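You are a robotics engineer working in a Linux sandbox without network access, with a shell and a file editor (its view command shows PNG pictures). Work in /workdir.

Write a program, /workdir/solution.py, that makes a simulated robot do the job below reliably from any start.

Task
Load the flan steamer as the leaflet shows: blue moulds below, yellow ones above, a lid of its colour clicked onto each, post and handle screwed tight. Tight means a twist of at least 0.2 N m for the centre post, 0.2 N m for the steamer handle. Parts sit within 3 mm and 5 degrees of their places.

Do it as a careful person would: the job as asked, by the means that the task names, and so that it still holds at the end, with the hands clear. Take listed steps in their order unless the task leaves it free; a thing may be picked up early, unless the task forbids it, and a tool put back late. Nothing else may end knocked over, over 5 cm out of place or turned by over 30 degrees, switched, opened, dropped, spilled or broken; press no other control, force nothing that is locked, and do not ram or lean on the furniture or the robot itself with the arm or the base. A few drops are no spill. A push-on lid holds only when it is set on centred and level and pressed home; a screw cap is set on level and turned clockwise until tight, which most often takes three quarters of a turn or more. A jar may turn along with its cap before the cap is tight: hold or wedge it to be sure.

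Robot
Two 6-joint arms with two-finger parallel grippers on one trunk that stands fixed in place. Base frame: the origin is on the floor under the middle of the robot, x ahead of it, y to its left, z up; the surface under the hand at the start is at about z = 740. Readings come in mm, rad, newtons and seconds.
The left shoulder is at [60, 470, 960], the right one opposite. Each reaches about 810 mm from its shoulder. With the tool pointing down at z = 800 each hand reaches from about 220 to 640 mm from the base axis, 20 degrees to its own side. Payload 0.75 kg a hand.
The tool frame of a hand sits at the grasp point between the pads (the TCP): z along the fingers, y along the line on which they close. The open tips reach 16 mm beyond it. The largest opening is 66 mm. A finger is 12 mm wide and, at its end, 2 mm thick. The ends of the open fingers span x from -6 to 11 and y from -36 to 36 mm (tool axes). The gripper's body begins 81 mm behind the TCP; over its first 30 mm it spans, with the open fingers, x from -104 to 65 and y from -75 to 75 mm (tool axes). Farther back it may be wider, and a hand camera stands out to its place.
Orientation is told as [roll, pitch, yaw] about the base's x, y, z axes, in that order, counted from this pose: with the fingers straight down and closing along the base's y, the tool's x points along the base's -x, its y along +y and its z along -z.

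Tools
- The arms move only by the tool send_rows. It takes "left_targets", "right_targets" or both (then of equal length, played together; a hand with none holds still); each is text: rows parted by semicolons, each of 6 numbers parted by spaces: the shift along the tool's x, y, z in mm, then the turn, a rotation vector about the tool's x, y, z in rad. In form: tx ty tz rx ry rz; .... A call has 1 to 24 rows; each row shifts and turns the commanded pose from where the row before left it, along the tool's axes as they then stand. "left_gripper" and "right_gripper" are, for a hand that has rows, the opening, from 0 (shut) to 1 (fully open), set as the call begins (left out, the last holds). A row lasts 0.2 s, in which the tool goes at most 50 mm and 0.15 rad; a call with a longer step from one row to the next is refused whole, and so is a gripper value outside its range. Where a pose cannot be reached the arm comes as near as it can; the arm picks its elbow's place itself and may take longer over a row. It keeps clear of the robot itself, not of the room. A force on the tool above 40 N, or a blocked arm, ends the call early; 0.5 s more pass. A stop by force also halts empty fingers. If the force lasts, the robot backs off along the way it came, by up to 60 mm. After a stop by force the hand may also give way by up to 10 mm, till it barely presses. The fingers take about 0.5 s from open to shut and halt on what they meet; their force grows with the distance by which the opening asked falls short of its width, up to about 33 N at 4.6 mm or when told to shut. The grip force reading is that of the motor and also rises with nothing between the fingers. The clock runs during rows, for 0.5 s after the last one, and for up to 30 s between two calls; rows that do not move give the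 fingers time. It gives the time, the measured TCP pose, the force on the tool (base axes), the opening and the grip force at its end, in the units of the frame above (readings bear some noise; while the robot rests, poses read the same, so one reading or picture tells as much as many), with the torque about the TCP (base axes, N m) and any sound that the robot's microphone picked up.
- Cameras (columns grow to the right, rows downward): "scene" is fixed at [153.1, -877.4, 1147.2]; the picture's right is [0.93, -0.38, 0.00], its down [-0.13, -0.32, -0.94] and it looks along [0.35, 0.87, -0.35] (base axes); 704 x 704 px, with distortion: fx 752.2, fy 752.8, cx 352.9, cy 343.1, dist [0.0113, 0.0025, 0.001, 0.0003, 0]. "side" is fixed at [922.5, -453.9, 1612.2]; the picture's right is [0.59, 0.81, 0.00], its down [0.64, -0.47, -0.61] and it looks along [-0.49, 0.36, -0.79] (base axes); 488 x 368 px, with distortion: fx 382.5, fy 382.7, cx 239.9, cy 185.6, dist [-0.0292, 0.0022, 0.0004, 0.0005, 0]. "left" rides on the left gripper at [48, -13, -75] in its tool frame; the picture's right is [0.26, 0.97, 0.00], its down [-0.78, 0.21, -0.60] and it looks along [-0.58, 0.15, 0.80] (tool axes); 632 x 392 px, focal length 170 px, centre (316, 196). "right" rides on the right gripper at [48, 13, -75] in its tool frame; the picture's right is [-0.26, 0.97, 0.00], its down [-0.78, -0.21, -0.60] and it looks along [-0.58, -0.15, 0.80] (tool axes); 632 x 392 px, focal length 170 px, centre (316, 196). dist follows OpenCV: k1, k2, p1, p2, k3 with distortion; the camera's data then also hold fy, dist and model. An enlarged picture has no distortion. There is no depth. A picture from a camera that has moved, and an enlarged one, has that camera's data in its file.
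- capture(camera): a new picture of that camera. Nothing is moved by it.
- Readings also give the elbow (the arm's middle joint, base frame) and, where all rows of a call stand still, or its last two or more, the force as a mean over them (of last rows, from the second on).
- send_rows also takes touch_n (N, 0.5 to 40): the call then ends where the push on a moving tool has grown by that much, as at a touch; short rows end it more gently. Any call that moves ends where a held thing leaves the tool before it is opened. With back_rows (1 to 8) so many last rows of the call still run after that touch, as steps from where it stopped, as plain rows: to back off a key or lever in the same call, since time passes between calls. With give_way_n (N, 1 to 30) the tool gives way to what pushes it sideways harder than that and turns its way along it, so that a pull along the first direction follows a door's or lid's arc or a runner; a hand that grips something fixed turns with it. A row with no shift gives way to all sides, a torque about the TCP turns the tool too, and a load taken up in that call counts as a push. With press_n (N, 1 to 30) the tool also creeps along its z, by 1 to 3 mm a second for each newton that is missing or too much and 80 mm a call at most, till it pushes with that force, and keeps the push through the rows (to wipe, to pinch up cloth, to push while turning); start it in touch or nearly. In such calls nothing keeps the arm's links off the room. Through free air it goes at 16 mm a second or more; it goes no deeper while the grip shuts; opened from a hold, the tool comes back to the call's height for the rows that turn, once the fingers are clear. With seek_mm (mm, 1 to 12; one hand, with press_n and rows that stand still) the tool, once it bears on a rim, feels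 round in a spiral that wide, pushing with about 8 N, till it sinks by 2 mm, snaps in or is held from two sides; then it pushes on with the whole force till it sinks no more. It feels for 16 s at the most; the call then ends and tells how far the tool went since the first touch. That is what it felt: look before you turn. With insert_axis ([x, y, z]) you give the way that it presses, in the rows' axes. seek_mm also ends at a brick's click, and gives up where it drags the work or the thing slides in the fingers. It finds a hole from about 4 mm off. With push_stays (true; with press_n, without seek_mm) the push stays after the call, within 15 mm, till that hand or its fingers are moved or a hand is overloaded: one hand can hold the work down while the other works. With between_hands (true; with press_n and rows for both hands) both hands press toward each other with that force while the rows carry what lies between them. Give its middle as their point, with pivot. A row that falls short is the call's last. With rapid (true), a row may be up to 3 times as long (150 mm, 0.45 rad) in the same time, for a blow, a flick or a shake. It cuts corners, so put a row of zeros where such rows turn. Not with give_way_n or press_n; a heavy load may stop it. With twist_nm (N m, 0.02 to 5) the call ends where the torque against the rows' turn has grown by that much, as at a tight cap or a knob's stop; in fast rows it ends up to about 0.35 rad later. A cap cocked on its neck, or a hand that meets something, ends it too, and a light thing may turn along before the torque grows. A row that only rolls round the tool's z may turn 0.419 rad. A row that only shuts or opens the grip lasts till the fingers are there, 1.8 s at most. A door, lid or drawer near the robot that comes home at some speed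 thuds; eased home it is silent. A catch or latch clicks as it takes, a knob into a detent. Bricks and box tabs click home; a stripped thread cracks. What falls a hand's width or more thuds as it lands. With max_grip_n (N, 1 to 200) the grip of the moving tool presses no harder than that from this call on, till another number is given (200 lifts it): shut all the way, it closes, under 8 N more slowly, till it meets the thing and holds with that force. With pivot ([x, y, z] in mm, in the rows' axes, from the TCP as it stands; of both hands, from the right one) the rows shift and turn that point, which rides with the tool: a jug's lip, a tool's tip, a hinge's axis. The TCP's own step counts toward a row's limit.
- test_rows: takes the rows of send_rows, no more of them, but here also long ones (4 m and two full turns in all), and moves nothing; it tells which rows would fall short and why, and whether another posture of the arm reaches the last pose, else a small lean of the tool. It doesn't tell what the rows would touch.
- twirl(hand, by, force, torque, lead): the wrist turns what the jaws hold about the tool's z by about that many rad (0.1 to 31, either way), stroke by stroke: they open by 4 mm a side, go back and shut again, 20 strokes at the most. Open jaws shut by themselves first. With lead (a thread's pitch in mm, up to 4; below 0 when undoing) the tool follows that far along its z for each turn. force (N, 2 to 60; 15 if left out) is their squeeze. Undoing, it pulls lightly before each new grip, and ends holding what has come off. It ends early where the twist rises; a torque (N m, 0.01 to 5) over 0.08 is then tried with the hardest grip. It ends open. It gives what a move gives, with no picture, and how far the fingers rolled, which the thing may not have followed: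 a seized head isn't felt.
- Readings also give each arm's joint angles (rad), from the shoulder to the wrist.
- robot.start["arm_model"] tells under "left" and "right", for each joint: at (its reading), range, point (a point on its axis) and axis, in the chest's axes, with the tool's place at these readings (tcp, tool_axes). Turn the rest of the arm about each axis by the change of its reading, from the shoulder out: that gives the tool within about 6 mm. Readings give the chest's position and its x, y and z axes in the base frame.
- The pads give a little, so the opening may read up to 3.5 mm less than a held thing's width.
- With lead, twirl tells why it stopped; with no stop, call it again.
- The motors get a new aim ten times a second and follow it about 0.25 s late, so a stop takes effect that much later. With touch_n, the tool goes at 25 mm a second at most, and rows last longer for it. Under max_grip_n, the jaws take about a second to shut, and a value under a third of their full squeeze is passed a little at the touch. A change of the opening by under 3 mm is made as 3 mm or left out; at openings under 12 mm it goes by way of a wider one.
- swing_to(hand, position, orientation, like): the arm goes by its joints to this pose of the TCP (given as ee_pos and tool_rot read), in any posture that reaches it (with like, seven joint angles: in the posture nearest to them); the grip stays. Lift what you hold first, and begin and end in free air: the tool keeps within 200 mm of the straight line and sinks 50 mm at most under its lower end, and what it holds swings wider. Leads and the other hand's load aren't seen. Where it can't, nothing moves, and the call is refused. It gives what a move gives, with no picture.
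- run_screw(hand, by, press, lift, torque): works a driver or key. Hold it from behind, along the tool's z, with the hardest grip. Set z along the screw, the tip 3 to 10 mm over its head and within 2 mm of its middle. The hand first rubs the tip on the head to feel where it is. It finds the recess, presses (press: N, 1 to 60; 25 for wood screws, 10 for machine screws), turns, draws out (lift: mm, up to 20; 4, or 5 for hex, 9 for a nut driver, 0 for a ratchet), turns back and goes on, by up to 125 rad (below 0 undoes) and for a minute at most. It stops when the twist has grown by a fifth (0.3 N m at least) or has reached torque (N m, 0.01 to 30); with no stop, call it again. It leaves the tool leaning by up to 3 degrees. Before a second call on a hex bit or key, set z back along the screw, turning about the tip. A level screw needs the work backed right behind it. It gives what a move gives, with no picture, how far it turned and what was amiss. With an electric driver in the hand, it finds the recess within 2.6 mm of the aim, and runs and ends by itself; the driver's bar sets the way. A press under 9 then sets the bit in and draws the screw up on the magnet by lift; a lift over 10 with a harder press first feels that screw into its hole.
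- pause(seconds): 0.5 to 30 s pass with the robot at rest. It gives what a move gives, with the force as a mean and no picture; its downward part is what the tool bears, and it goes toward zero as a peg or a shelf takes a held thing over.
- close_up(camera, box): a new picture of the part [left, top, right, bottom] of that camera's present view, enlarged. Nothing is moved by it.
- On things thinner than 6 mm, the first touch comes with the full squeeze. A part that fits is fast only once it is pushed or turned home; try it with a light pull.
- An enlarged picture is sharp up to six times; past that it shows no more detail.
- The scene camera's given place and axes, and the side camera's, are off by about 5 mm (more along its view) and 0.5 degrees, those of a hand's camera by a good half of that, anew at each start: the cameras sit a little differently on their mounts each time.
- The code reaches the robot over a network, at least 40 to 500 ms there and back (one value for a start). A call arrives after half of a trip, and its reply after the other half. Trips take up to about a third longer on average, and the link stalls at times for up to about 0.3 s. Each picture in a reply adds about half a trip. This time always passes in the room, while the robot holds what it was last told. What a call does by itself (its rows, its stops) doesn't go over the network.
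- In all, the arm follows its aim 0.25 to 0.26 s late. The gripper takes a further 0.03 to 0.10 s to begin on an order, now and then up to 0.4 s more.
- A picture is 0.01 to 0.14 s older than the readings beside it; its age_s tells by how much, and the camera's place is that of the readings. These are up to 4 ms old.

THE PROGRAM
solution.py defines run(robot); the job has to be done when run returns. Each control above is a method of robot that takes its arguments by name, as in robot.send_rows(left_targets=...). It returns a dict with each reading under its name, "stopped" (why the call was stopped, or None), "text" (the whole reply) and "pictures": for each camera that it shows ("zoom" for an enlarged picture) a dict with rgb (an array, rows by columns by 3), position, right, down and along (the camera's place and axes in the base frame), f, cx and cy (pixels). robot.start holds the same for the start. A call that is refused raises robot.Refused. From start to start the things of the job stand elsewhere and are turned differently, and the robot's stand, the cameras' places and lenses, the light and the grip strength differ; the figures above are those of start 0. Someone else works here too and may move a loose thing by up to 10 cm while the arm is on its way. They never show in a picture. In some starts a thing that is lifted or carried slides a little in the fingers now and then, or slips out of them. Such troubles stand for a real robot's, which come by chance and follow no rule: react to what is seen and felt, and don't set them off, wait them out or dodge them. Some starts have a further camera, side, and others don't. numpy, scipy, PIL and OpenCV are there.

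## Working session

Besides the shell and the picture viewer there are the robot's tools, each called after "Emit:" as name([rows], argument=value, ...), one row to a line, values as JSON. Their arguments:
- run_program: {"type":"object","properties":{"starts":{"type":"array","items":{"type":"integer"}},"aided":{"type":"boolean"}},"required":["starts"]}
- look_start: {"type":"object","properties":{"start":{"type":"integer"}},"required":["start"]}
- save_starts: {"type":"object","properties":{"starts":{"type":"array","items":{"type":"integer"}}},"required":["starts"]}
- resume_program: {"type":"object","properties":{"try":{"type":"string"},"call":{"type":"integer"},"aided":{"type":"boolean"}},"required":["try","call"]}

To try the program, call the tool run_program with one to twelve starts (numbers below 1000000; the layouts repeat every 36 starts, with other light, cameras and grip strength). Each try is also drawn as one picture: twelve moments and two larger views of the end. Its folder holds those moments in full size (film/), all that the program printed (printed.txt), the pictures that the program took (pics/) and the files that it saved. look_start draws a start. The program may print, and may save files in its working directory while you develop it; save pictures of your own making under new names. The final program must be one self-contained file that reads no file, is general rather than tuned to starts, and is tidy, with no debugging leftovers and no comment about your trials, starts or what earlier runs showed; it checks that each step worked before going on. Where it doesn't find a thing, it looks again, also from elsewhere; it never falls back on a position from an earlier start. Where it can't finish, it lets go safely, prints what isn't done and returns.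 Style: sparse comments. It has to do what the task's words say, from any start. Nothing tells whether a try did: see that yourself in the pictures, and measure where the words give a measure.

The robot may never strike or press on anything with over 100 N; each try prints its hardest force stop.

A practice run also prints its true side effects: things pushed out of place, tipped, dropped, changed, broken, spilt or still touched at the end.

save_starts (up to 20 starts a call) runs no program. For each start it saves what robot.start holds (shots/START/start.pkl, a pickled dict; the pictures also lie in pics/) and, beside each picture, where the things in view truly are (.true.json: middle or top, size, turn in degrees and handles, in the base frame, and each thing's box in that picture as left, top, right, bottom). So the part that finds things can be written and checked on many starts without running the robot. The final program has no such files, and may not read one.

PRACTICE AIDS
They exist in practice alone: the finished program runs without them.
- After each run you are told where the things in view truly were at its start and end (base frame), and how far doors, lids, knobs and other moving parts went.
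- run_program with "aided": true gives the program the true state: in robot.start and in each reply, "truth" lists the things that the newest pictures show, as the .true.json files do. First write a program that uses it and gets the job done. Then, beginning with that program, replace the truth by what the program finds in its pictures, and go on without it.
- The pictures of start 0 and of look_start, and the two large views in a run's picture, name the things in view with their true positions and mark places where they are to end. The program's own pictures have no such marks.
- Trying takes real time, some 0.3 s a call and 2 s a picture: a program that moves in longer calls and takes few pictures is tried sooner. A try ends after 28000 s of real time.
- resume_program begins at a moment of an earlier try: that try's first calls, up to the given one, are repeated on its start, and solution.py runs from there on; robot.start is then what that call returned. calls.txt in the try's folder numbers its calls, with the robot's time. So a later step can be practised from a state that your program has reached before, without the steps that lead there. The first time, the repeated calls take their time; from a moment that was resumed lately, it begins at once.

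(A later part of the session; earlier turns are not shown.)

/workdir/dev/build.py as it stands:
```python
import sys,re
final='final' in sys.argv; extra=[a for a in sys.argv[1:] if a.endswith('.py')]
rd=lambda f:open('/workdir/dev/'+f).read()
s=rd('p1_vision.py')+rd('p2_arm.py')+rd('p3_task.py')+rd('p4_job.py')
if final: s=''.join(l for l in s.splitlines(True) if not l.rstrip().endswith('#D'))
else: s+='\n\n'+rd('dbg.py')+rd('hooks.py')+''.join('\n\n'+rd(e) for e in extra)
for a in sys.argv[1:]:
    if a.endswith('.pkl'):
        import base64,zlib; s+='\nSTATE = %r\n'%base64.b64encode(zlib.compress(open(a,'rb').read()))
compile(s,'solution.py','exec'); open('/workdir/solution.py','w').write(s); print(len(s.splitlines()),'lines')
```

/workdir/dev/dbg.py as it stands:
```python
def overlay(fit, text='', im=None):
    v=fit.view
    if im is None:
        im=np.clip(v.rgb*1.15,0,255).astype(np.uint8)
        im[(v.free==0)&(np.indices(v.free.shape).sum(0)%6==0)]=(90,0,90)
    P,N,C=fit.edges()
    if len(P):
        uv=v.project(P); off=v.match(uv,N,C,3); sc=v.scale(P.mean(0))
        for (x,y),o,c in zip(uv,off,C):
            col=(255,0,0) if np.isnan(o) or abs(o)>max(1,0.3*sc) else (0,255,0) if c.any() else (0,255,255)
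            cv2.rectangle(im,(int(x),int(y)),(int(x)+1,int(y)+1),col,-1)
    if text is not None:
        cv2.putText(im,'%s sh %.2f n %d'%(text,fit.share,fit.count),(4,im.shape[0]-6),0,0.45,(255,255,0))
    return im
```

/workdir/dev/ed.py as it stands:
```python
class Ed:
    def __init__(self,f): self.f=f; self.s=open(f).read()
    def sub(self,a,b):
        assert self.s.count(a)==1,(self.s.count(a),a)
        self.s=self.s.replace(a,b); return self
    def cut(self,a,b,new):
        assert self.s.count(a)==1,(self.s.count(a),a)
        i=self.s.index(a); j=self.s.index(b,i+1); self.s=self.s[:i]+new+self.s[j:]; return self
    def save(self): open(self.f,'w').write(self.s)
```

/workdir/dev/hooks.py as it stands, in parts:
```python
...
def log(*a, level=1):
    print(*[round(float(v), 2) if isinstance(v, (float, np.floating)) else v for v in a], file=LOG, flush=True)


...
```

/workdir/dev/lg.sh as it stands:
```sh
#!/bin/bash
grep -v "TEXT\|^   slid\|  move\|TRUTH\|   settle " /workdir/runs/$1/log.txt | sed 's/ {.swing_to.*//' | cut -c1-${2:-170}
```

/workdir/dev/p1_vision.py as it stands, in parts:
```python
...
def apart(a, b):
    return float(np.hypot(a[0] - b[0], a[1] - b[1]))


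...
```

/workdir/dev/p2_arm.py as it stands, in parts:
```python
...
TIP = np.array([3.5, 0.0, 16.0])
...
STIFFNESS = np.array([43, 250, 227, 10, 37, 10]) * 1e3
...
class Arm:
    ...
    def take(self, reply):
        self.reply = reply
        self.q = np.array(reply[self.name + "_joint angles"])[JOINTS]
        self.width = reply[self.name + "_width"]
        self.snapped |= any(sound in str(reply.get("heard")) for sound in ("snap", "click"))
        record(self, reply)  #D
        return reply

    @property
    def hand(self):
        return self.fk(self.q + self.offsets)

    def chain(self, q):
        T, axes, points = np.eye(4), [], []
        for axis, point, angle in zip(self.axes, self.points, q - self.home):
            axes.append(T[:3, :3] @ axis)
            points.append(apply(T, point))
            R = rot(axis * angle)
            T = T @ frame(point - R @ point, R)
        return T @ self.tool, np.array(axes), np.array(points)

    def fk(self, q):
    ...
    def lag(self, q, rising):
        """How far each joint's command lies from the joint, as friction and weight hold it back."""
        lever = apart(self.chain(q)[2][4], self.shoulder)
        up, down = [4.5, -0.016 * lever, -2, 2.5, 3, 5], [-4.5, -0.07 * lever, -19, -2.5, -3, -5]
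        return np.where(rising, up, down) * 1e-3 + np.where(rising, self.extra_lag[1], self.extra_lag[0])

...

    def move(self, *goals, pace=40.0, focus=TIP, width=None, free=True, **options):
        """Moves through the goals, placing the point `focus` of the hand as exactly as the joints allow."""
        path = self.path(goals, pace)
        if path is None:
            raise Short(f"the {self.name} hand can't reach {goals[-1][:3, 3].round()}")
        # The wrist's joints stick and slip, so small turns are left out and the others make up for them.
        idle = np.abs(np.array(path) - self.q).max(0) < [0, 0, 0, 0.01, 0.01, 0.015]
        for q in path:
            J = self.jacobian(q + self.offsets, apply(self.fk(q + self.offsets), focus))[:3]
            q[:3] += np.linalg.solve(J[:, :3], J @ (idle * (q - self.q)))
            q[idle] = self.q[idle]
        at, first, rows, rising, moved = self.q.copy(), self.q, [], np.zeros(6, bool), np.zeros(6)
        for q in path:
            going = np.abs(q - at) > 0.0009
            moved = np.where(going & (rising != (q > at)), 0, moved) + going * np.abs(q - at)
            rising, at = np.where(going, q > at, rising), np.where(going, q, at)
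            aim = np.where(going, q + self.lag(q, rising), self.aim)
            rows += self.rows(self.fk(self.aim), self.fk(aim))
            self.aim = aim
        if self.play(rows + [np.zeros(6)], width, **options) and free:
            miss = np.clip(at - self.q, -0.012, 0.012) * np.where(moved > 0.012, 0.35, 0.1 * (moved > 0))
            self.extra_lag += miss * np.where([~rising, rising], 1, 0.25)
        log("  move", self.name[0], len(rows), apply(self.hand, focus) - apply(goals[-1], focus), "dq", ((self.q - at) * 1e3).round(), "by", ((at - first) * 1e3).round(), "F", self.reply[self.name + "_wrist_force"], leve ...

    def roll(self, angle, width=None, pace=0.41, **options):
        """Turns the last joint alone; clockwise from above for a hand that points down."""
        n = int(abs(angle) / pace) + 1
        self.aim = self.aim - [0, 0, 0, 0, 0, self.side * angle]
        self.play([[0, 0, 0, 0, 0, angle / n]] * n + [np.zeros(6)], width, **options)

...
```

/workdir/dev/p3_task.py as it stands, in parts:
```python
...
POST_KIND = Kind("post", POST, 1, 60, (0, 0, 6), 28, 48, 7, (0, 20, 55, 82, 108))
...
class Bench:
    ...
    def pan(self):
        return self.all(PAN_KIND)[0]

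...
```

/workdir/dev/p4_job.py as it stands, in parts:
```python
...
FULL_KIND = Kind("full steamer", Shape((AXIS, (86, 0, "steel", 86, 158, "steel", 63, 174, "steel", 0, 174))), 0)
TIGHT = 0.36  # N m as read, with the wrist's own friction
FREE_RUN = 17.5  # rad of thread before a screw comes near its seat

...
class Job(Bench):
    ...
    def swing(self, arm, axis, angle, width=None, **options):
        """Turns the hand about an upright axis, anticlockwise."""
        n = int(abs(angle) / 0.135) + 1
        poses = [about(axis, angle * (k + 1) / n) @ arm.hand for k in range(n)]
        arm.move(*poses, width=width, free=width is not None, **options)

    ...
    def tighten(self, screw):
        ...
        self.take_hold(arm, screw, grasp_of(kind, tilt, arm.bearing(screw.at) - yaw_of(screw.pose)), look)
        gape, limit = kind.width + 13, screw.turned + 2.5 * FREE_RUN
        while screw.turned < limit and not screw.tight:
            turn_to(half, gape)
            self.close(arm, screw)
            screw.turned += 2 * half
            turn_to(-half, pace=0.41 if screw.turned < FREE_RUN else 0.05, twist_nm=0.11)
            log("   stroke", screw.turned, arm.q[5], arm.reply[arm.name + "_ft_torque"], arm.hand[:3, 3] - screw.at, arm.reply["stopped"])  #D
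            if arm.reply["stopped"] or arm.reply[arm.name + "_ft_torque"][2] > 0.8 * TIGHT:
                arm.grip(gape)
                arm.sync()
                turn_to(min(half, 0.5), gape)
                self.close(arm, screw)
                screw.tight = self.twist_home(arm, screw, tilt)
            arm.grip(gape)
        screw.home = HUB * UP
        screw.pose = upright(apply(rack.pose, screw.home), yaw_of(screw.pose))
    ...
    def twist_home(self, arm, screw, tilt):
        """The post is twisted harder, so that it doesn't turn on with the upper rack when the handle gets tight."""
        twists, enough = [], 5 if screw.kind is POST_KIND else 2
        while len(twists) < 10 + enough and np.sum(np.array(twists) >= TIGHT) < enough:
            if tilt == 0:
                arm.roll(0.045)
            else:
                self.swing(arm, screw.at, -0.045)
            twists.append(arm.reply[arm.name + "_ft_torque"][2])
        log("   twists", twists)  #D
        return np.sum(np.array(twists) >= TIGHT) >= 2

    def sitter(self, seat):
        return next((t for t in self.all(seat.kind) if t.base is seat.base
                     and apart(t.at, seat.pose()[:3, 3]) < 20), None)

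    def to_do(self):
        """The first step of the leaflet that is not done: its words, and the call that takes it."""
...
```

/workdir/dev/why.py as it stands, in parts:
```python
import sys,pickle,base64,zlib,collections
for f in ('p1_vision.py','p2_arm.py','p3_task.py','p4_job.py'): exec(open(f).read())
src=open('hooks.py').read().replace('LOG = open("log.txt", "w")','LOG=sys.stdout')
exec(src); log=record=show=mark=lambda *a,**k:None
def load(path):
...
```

```bash
cd /workdir/dev; python - <<'E'
from ed import Ed
Ed('p2_arm.py').sub('''focus=TIP, width=None, free=True, **options):
        """Moves through the goals, placing the point `focus` of the hand as exactly as the joints allow."""
''','''focus=TIP, width=None, free=True, twist=0.0, **options):
        """Moves through the goals, placing the point `focus` of the hand as exactly as the joints allow.

        `twist` is a torque about the vertical (N m) that the joints have to bear on the way."""
''').sub('''            aim = np.where(going, q + self.lag(q, rising), self.aim)
''','''            aim = np.where(going, q + self.lag(q, rising) + 1e3 * twist * self.chain(q)[1][:, 2] / STIFFNESS, self.aim)
''').save()
Ed('p4_job.py').sub('''TIGHT = 0.36  # N m as read, with the wrist's own friction
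''','''FRICTION = 0.13  # N m that the wrist reads with nothing to turn
TIGHT = 0.24  # N m, with some to spare
''').sub('''arm.reply[arm.name + "_ft_torque"][2] > 0.8 * TIGHT:''','''arm.twist > 0.7 * TIGHT:''').cut('''        twists, enough = [], 5''','''    def sitter''','''        twists, wanted = [0.0], TIGHT + (0.17 if screw.kind is POST_KIND else 0.05)
        while len(twists) < 15 and np.mean(twists[-2:]) < wanted:
            if tilt == 0:
                arm.roll(0.045)
            else:
                self.swing(arm, screw.at, -0.045, twist=-np.clip(twists[-1], 0, wanted))
            twists.append(arm.twist)
            log("   twist", arm.twist, arm.reply[arm.name + "_wrist_force"], *peek(self))  #D
        log("   twists", np.round(twists[1:], 2).tolist())  #D
        return np.convolve(twists, [0.5, 0.5]).max() >= TIGHT

''').sub('''FRICTION = 0.13  # N m that the wrist reads with nothing to turn
''','').save()
Ed('p2_arm.py').sub('''    def chain(self, q):''','''    @property
    def twist(self):
        """The torque against a clockwise turn, less the joints' own friction."""
        return self.reply[self.name + "_ft_torque"][2] - 0.13

    def chain(self, q):''').save()
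open('hooks.py','a').write('''

def peek(job):
    if "PEEK" not in globals(): return []
    T = job.robot.capture(camera="side" if "side" in job.robot.start["pictures"] else "scene").get("truth", [])
    return ["%s(%.0f %.0f y%.0f t%.0f)" % (t["name"].split()[-1], *t["centre"][:2], t["yaw"], t["tilt"]) for t in T if apart(t["centre"], job.pan.at) < 35]
''')
open('x11.py','w').write('''PEEK = True
def STOP(job):
    return job.to_do() and not job.to_do()[0].startswith("tight")
''')
E
grep -A1 "^MARK" ../runs/031_start81/log.txt | grep -B1 TIGHTEN | cut -c1-80;  grep -A1 "^MARK" ../runs/031_start76/log.txt | grep -B1 TIGHTEN | cut -c1-80; python - <<'E'
import json
print(json.load(open('../shots/25/pics/000_scene.true.json'))['things'][12])
E
```

```text
MARK setting a post in its place call 306 t 470.4 {'swing_to': (2, 2), 'send_row
TIGHTEN left 25.0 1.0
--
MARK setting a handle in its place call 624 t 1052.7 {'swing_to': (3, 3), 'send_
TIGHTEN left 35.0 1.0
MARK setting a post in its place call 307 t 386.0 {'swing_to': (2, 2), 'send_row
TIGHTEN left 0.0 2.75
--
MARK setting a handle in its place call 612 t 820.8 {'swing_to': (3, 2), 'send_r
TIGHTEN left 0.0 2.75
{'name': 'centre post', 'centre': [588.0, 143.0, 803.0], 'size': [30.0, 30.0, 99.0], 'yaw': -67.0, 'tilt': 0, 'foot_top_z': [754.0, 853.0], 'box': [337, 294, 355, 354]}
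```

```bash
cd /workdir/dev; python build.py full.py x11.py ../runs/031_start81/state306.pkl
```

```text
1967 lines
```

Emit:
resume_program(try="031_start81", call=306, aided=true)

```text
start 81: the program ran to its end; ended at 659 s after 81 calls; force stops 0; side effects: none; picture: runs/032_start81/film.png
truly, at the start (base frame, mm): steamer pan middle [490.0, 30.0, 764.0], turned -90.0 degrees; flan rack middle [556.0, 279.0, 750.0], turned 112.0 degrees; flan mould middle [347.0, 83.0, 762.0], turned -100.0 degrees; flan mould middle [704.0, -326.0, 762.0], turned -157.0 degrees; flan mould middle [357.0, 395.0, 762.0], turned -179.0 degrees; flan rack middle [544.0, -230.0, 750.0], turned -88.0 degrees; flan mould middle [335.0, -54.0, 762.0], turned -92.0 degrees; flan mould middle [355.0, 200.0, 762.0], turned -73.0 degrees; flan mould middle [387.0, -228.0, 762.0], turned -100.0 degrees; flan lid middle [394.0, -414.0, 752.0], turned -144.0 degrees; flan lid middle [515.0, 494.0, 752.0], turned 106.0 degrees; flan lid middle [685.0, -459.0, 752.0], turned 28.0 degrees; centre post middle [666.0, 100.0, 803.0], turned -95.0 degrees; flan lid middle [413.0, 519.0, 752.0], turned 134.0 degrees; flan lid middle [541.0, -450.0, 752.0], turned 25.0 degrees; flan lid middle [614.0, 463.0, 752.0], turned 161.0 degrees
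truly, at the end (base frame, mm): steamer pan middle [490.0, 30.0, 764.0], turned -90.0 degrees; flan rack middle [556.0, 279.0, 750.0], turned 112.0 degrees; flan mould middle [464.0, 74.0, 783.0], turned -98.0 degrees; flan mould middle [465.0, -15.0, 783.0], turned -118.0 degrees; flan mould middle [541.0, 31.0, 783.0], turned -166.0 degrees; flan rack middle [490.0, 29.0, 768.0], turned -88.0 degrees; flan mould middle [335.0, -54.0, 762.0], turned -92.0 degrees; flan mould middle [355.0, 200.0, 762.0], turned -73.0 degrees; flan mould middle [387.0, -228.0, 762.0], turned -100.0 degrees; flan lid middle [541.0, 31.0, 813.0], turned -81.0 degrees; flan lid middle [464.0, 74.0, 813.0], turned 52.0 degrees; flan lid middle [465.0, -15.0, 813.0], turned 81.0 degrees; centre post middle [490.0, 30.0, 827.0], turned -128.0 degrees; flan lid middle [413.0, 519.0, 752.0], turned 134.0 degrees; flan lid middle [541.0, -450.0, 752.0], turned 25.0 degrees; flan lid middle [614.0, 463.0, 752.0], turned 161.0 degrees
stopped
```

```bash
cd /workdir/dev; ./lg.sh 032_start81 200 | grep "stroke\|twist"; python build.py full.py x11.py ../runs/031_start76/state307.pkl
```

```text
   stroke 2.0 -1.26 [0.0, -0.29, 0.08] [ 0.7  1.  66.4] None
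   stroke 4.0 -1.25 [0.03, -0.01, 0.11] [-0.1  0.8 65.2] None
   stroke 6.0 -1.26 [-0.04, -0.34, 0.11] [ 0.5  0.7 64.8] None
   stroke 8.0 -1.26 [0.02, -0.2, 0.13] [ 0.1  0.6 65.1] None
   stroke 10.0 -1.26 [-0.04, -0.02, 0.11] [ 0.5  1.4 66.4] None
   stroke 12.0 -1.25 [-0.14, -0.2, 0.18] [ 1.1  2.1 65.9] None
   stroke 14.0 -1.25 [-0.06, -0.19, 0.13] [ 0.8  1.3 66.2] None
   stroke 16.0 -1.25 [-0.1, -0.29, 0.09] [ 1.2  2.4 66. ] None
   stroke 18.0 -1.25 [0.12, 0.07, 0.16] [ 1.   1.7 65.5] None
   stroke 20.0 0.1 [-0.12, 0.17, -0.17] [-0.5  0.8 66.4] stopped in row 20 (left hand): the torque grew by the amount asked; the commanded pose is now the measured one
   twist 0.11 [6.1, -7.5, -1.3] pan(490 30 y-90 t0) rack(490 29 y-88 t0) post(490 30 y-112 t0)
   twist 0.15 [5.3, -6.8, -1.3] pan(490 30 y-90 t0) rack(490 29 y-88 t0) post(490 30 y-114 t0)
   twist 0.14 [5.6, -7.0, -1.8] pan(490 30 y-90 t0) rack(490 29 y-88 t0) post(490 30 y-117 t0)
   twist 0.2 [6.2, -7.0, -1.2] pan(490 30 y-90 t0) rack(490 29 y-88 t0) post(490 30 y-119 t0)
   twist 0.22 [4.9, -6.1, -1.1] pan(490 30 y-90 t0) rack(490 29 y-88 t0) post(490 30 y-121 t0)
   twist 0.16 [6.2, -6.5, -2.3] pan(490 30 y-90 t0) rack(490 29 y-88 t0) post(490 30 y-122 t0)
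   twist 0.03 [3.8, -4.3, -3.3] pan(490 30 y-90 t0) rack(490 29 y-88 t0) post(490 30 y-122 t0)
   twist 0.15 [5.8, -6.7, -1.8] pan(490 30 y-90 t0) rack(490 29 y-88 t0) post(490 30 y-122 t0)
   twist 0.17 [-1.2, 0.5, -5.6] pan(490 30 y-90 t0) rack(490 29 y-88 t0) post(490 30 y-122 t0)
   twist 0.25 [1.8, -5.1, -2.9] pan(490 30 y-90 t0) rack(490 29 y-88 t0) post(490 30 y-123 t0)
   twist 0.22 [2.9, -2.2, -4.5] pan(490 30 y-90 t0) rack(490 29 y-88 t0) post(490 30 y-125 t0)
   twist 0.24 [0.2, -0.6, -5.8] pan(490 30 y-90 t0) rack(490 29 y-88 t0) post(490 30 y-126 t0)
   twist 0.34 [1.9, -2.2, -3.8] pan(490 30 y-90 t0) rack(490 29 y-88 t0) post(490 30 y-127 t0)
   twist 0.31 [-0.2, -0.1, -6.1] pan(490 30 y-90 t0) rack(490 29 y-88 t0) post(490 30 y-128 t0)
   twists [0.11, 0.15, 0.14, 0.2, 0.22, 0.16, 0.03, 0.15, 0.17, 0.25, 0.22, 0.24, 0.34, 0.31]
1967 lines
```

Emit:
resume_program(try="031_start76", call=307, aided=true)

```text
start 76: the program ran to its end; ended at 465 s after 38 calls; force stops 0; side effects: none; picture: runs/033_start76/film.png
truly, at the start (base frame, mm): steamer pan middle [440.0, 180.0, 764.0], turned -90.0 degrees; flan rack middle [489.0, 399.0, 750.0], turned -89.0 degrees; flan mould middle [300.0, 264.0, 762.0], turned -105.0 degrees; flan mould middle [321.0, -48.0, 762.0], turned -91.0 degrees; flan mould middle [326.0, 495.0, 762.0], turned -95.0 degrees; flan rack middle [478.0, -68.0, 750.0], turned 90.0 degrees; flan mould middle [299.0, 120.0, 762.0], turned -73.0 degrees; flan mould middle [296.0, 392.0, 762.0], turned -99.0 degrees; flan mould middle [344.0, -156.0, 762.0], turned -13.0 degrees; flan lid middle [351.0, -256.0, 752.0], turned -66.0 degrees; flan lid middle [593.0, 605.0, 752.0], turned 94.0 degrees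; flan lid middle [686.0, -187.0, 752.0], turned 86.0 degrees; centre post middle [605.0, 208.0, 803.0], turned -96.0 degrees; flan lid middle [399.0, 660.0, 752.0], turned 148.0 degrees; flan lid middle [499.0, -237.0, 752.0], turned 16.0 degrees; flan lid middle [770.0, 425.0, 752.0], turned 87.0 degrees
truly, at the end (base frame, mm): steamer pan middle [439.0, 181.0, 764.0], turned -90.0 degrees; flan rack middle [489.0, 399.0, 750.0], turned -89.0 degrees; flan mould middle [414.0, 134.0, 783.0], turned -106.0 degrees; flan mould middle [490.0, 180.0, 783.0], turned -62.0 degrees; flan mould middle [415.0, 225.0, 783.0], turned -145.0 degrees; flan rack middle [440.0, 181.0, 768.0], turned 30.0 degrees; flan mould middle [299.0, 120.0, 762.0], turned -73.0 degrees; flan mould middle [296.0, 392.0, 762.0], turned -99.0 degrees; flan mould middle [344.0, -156.0, 762.0], turned -13.0 degrees; flan lid middle [490.0, 180.0, 813.0], turned -37.0 degrees; flan lid middle [415.0, 225.0, 813.0], turned 26.0 degrees; flan lid middle [414.0, 134.0, 813.0], turned 114.0 degrees; centre post middle [439.0, 181.0, 827.0], turned -138.0 degrees; flan lid middle [399.0, 660.0, 752.0], turned 148.0 degrees; flan lid middle [499.0, -237.0, 752.0], turned 16.0 degrees; flan lid middle [770.0, 425.0, 752.0], turned 87.0 degrees
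stopped
```

```bash
cd /workdir/dev; ./lg.sh 033_start76 200 | grep "stroke\|twist"
```

```text
   stroke 5.5 -2.74 [0.27, -0.11, 0.14] [-0.9  0.3 61.3] None
   stroke 11.0 -2.74 [0.19, -0.17, 0.06] [-1.7  0.8 60.8] None
   stroke 16.5 -2.74 [0.36, 0.0, 0.1] [-2.2  1.2 59.9] None
   stroke 22.0 0.04 [-0.09, 0.13, -0.23] [ 0.6 -0.5 59.5] stopped in row 7 (left hand): the torque grew by the amount asked; the commanded pose is now the measured one
   twist 0.32 [-3.0, 0.8, -0.5] pan(439 181 y-90 t0) rack(440 181 y30 t0) post(439 181 y-132 t0)
   twist 0.37 [-2.2, 1.5, -0.7] pan(439 181 y-90 t0) rack(440 181 y30 t0) post(439 181 y-134 t0)
   twist 0.4 [-2.6, 2.0, -0.7] pan(439 181 y-90 t0) rack(440 181 y30 t0) post(439 181 y-136 t0)
   twist 0.44 [-2.2, 1.3, 0.4] pan(439 181 y-90 t0) rack(440 181 y30 t0) post(439 181 y-138 t0)
   twists [0.32, 0.37, 0.4, 0.44]
```

```bash
cd /workdir/dev; python - <<'E'
from ed import Ed
Ed('p4_job.py').sub("twist=-np.clip(twists[-1], 0, wanted))","twist=-min(max(twists), wanted))").sub("len(twists) < 15 and","len(twists) < 17 and").save()
E
python build.py full.py x11.py ../runs/031_start81/state306.pkl
```

```text
1967 lines
```

Emit:
resume_program(try="031_start81", call=306, aided=true)

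```text
start 81: the program ran to its end; ended at 662 s after 85 calls; force stops 0; side effects: none; picture: runs/034_start81/film.png
truly, at the start (base frame, mm): steamer pan middle [490.0, 30.0, 764.0], turned -90.0 degrees; flan rack middle [556.0, 279.0, 750.0], turned 112.0 degrees; flan mould middle [347.0, 83.0, 762.0], turned -100.0 degrees; flan mould middle [704.0, -326.0, 762.0], turned -157.0 degrees; flan mould middle [357.0, 395.0, 762.0], turned -179.0 degrees; flan rack middle [544.0, -230.0, 750.0], turned -88.0 degrees; flan mould middle [335.0, -54.0, 762.0], turned -92.0 degrees; flan mould middle [355.0, 200.0, 762.0], turned -73.0 degrees; flan mould middle [387.0, -228.0, 762.0], turned -100.0 degrees; flan lid middle [394.0, -414.0, 752.0], turned -144.0 degrees; flan lid middle [515.0, 494.0, 752.0], turned 106.0 degrees; flan lid middle [685.0, -459.0, 752.0], turned 28.0 degrees; centre post middle [666.0, 100.0, 803.0], turned -95.0 degrees; flan lid middle [413.0, 519.0, 752.0], turned 134.0 degrees; flan lid middle [541.0, -450.0, 752.0], turned 25.0 degrees; flan lid middle [614.0, 463.0, 752.0], turned 161.0 degrees
truly, at the end (base frame, mm): steamer pan middle [490.0, 30.0, 764.0], turned -90.0 degrees; flan rack middle [556.0, 279.0, 750.0], turned 112.0 degrees; flan mould middle [464.0, 74.0, 783.0], turned -98.0 degrees; flan mould middle [464.0, -15.0, 783.0], turned -118.0 degrees; flan mould middle [541.0, 31.0, 783.0], turned -166.0 degrees; flan rack middle [490.0, 29.0, 768.0], turned -88.0 degrees; flan mould middle [335.0, -54.0, 762.0], turned -92.0 degrees; flan mould middle [355.0, 200.0, 762.0], turned -73.0 degrees; flan mould middle [387.0, -228.0, 762.0], turned -100.0 degrees; flan lid middle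 [541.0, 31.0, 813.0], turned -81.0 degrees; flan lid middle [464.0, 74.0, 813.0], turned 51.0 degrees; flan lid middle [464.0, -15.0, 813.0], turned 81.0 degrees; centre post middle [490.0, 30.0, 827.0], turned -130.0 degrees; flan lid middle [413.0, 519.0, 752.0], turned 134.0 degrees; flan lid middle [541.0, -450.0, 752.0], turned 25.0 degrees; flan lid middle [614.0, 463.0, 752.0], turned 161.0 degrees
stopped
```

```bash
cd /workdir/dev; ./lg.sh 034_start81 200 | grep "twist";  python build.py full.py x11.py ../runs/031_start81/state624.pkl
```

```text
   twist 0.08 [3.6, -6.1, 0.8] pan(490 30 y-90 t0) rack(490 29 y-88 t0) post(490 30 y-113 t0)
   twist 0.14 [3.8, -6.7, -0.7] pan(490 30 y-90 t0) rack(490 29 y-88 t0) post(490 30 y-116 t0)
   twist 0.15 [4.2, -6.1, -0.8] pan(490 30 y-90 t0) rack(490 29 y-88 t0) post(490 30 y-118 t0)
   twist 0.26 [3.9, -4.8, -0.2] pan(490 30 y-90 t0) rack(490 29 y-88 t0) post(490 30 y-121 t0)
   twist 0.22 [5.5, -6.1, -0.2] pan(490 30 y-90 t0) rack(490 29 y-88 t0) post(490 30 y-122 t0)
   twist 0.15 [4.7, -5.8, -0.6] pan(490 30 y-90 t0) rack(490 29 y-88 t0) post(490 30 y-123 t0)
   twist 0.15 [5.5, -6.7, -1.4] pan(490 30 y-90 t0) rack(490 29 y-88 t0) post(490 30 y-123 t0)
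   twist 0.16 [5.2, -5.4, -0.9] pan(490 30 y-90 t0) rack(490 29 y-88 t0) post(490 30 y-123 t0)
   twist 0.15 [-2.5, 2.1, -6.6] pan(490 30 y-90 t0) rack(490 29 y-88 t0) post(490 30 y-124 t0)
   twist 0.25 [-1.9, 2.8, -6.0] pan(490 30 y-90 t0) rack(490 29 y-88 t0) post(490 30 y-125 t0)
   twist 0.27 [-0.5, 0.0, -5.8] pan(490 30 y-90 t0) rack(490 29 y-88 t0) post(490 30 y-126 t0)
   twist 0.19 [0.1, 0.0, -2.9] pan(490 30 y-90 t0) rack(490 29 y-88 t0) post(490 30 y-127 t0)
   twist 0.34 [0.6, -0.8, -5.4] pan(490 30 y-90 t0) rack(490 29 y-88 t0) post(490 30 y-129 t0)
   twist 0.29 [-1.6, 0.6, -6.9] pan(490 30 y-90 t0) rack(490 29 y-88 t0) post(490 30 y-129 t0)
   twist 0.21 [-0.9, -0.9, -7.4] pan(490 30 y-90 t0) rack(490 29 y-88 t0) post(490 30 y-129 t0)
   twist 0.25 [4.3, -6.4, -4.1] pan(490 30 y-90 t0) rack(490 29 y-88 t0) post(490 30 y-129 t0)
   twists [0.08, 0.14, 0.15, 0.26, 0.22, 0.15, 0.15, 0.16, 0.15, 0.25, 0.27, 0.19, 0.34, 0.29, 0.21, 0.25]
1967 lines
```

Emit:
resume_program(try="031_start81", call=624, aided=true)

```text
start 81: the program ran to its end; ended at 1055 s after 7 calls; force stops 0; side effects: none; picture: runs/035_start81/film.png
truly, at the start (base frame, mm): steamer pan middle [490.0, 30.0, 764.0], turned -90.0 degrees; flan rack middle [556.0, 279.0, 750.0], turned 112.0 degrees; flan mould middle [347.0, 83.0, 762.0], turned -100.0 degrees; flan mould middle [704.0, -326.0, 762.0], turned -157.0 degrees; flan mould middle [357.0, 395.0, 762.0], turned -179.0 degrees; flan rack middle [544.0, -230.0, 750.0], turned -88.0 degrees; flan mould middle [335.0, -54.0, 762.0], turned -92.0 degrees; flan mould middle [355.0, 200.0, 762.0], turned -73.0 degrees; flan mould middle [387.0, -228.0, 762.0], turned -100.0 degrees; flan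 lid middle [394.0, -414.0, 752.0], turned -144.0 degrees; flan lid middle [515.0, 494.0, 752.0], turned 106.0 degrees; flan lid middle [685.0, -459.0, 752.0], turned 28.0 degrees; centre post middle [666.0, 100.0, 803.0], turned -95.0 degrees; flan lid middle [413.0, 519.0, 752.0], turned 134.0 degrees; flan lid middle [541.0, -450.0, 752.0], turned 25.0 degrees; flan lid middle [614.0, 463.0, 752.0], turned 161.0 degrees
truly, at the end (base frame, mm): 
While tightening the handle: the left hand has no way to [477.  24. 998.].
While tightening the handle: the left hand has no way to [477.  24. 999.].
While tightening the handle: the left hand has no way to [477.  24. 999.].
While tightening the handle: the left hand has no way to [477.  24. 998.].
stopped
```

```bash
cd /workdir/dev; ./lg.sh 035_start81 200 | grep "twist\|stroke"
```

```text
(no output)
```

```bash
cd /workdir/dev; cat ../runs/035_start81/log.txt | cut -c1-200; tail -9 ../runs/035_start81/calls.txt | cut -c1-250; sed -n '622,628p' ../runs/031_start81/calls.txt | cut -c1-250; grep -A4 "TIGHTEN left 35" ../runs/031_start81/log.txt | cut -c1-200
```

```text
THING pan [479.8  21.3 739.9] yaw -0.5 steamer pan [-10.2  -8.7   0.4]
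THING rack [478.9  21.5 845.9] yaw -122.8 steamer pan [-11.1  -8.5  91.9]
THING yellow lid [456.   66.1 888. ] yaw -47.5
THING handle [478.9  21.5 869.9] yaw 32.5 steamer pan [-11.1  -8.5 143.9]
THING post [479.1  21.6 777.9] yaw -9.6 steamer pan [-11.   -8.5  63.4]
THING stand [647.9   9.2 740. ] yaw 84.0
THING yellow lid [529.3  19.7 887.9] yaw -87.9 steamer pan [ 39.3 -10.4 136.4]
THING yellow mould [529.3  19.7 848.9] yaw -28.2 steamer pan [ 39.3 -10.3 107.4]
THING blue lid [454.2  65.3 799.8] yaw -45.6
THING blue mould [454.2  65.2 760.8] yaw 9.9
THING blue mould [530.6  21.8 761. ] yaw 11.0 steamer pan [40.6 -8.1 19.5]
THING rack [479.8  21.3 757.9] yaw -0.1 steamer pan [-10.2  -8.7   3.9]
THING yellow mould [456.   66.2 849. ] yaw 17.1
THING yellow lid [449.6 -21.9 887.9] yaw 42.7
THING yellow mould [449.5 -21.8 848.9] yaw 7.9
THING blue lid [530.6  21.9 800. ] yaw 56.3 steamer pan [40.6 -8.1 48.4]
THING blue lid [453.3 -23.5 800. ] yaw 40.3
THING blue mould [453.3 -23.6 761. ] yaw 35.5
TRUTH
MARK finding the parts call 625 t 1046.1 {'pause': (1, 1)}
TIGHTEN left 35.0 1.0
TROUBLE the left hand has no way to [477.  24. 998.] 
TRUTH
MARK tightening the handle call 627 t 1049.0 {'pause': (1, 1), 'send_rows': (1, 2), 'swing_to': (1, 1)}
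TIGHTEN left 30.0 0.7
TROUBLE the left hand has no way to [477.  24. 999.] 
TRUTH
MARK tightening the handle call 629 t 1052.0 {'pause': (1, 1), 'send_rows': (2, 3), 'swing_to': (2, 2)}
TIGHTEN left 30.0 0.7
TROUBLE the left hand has no way to [477.  24. 999.] 
TRUTH
MARK tightening the handle call 631 t 1054.9 {'pause': (1, 1), 'send_rows': (3, 5), 'swing_to': (3, 3)}
TIGHTEN left 35.0 0.7
TROUBLE the left hand has no way to [477.  24. 998.] 
623 1043.9 s send_rows
624 1044.3 s close_up
625 1046.1 s pause
626 1047.8 s send_rows
627 1049.0 s swing_to
628 1050.8 s send_rows
629 1052.0 s swing_to
630 1053.7 s send_rows
631 1054.9 s swing_to
622 1050.7 s send_rows
623 1052.7 s send_rows
624 1053.2 s close_up
625 1055.3 s send_rows
626 1055.8 s close_up
627 1058.0 s send_rows
628 1058.5 s close_up
TIGHTEN left 35.0 1.0
  move l 2 [ 2.1  2.8 -1.2] dq [-4.  1.  1. -6.  2. -2.] by [   6.  -55.  104.  -23. -131.   21.] F [8.7, -6.5, 0.5]
  v330 family rack | [478.8  21.6 845.8] lean 0.2 yaw -122.9 sh 0.88 n 399
   settle handle [-0.  -0.3 -0. ] [-0.2  0.2  0. ] 0.76 87
   settle yellow mould [ 0.1 -1.7 -0. ] [0.  0.1 0. ] 0.97 78
```

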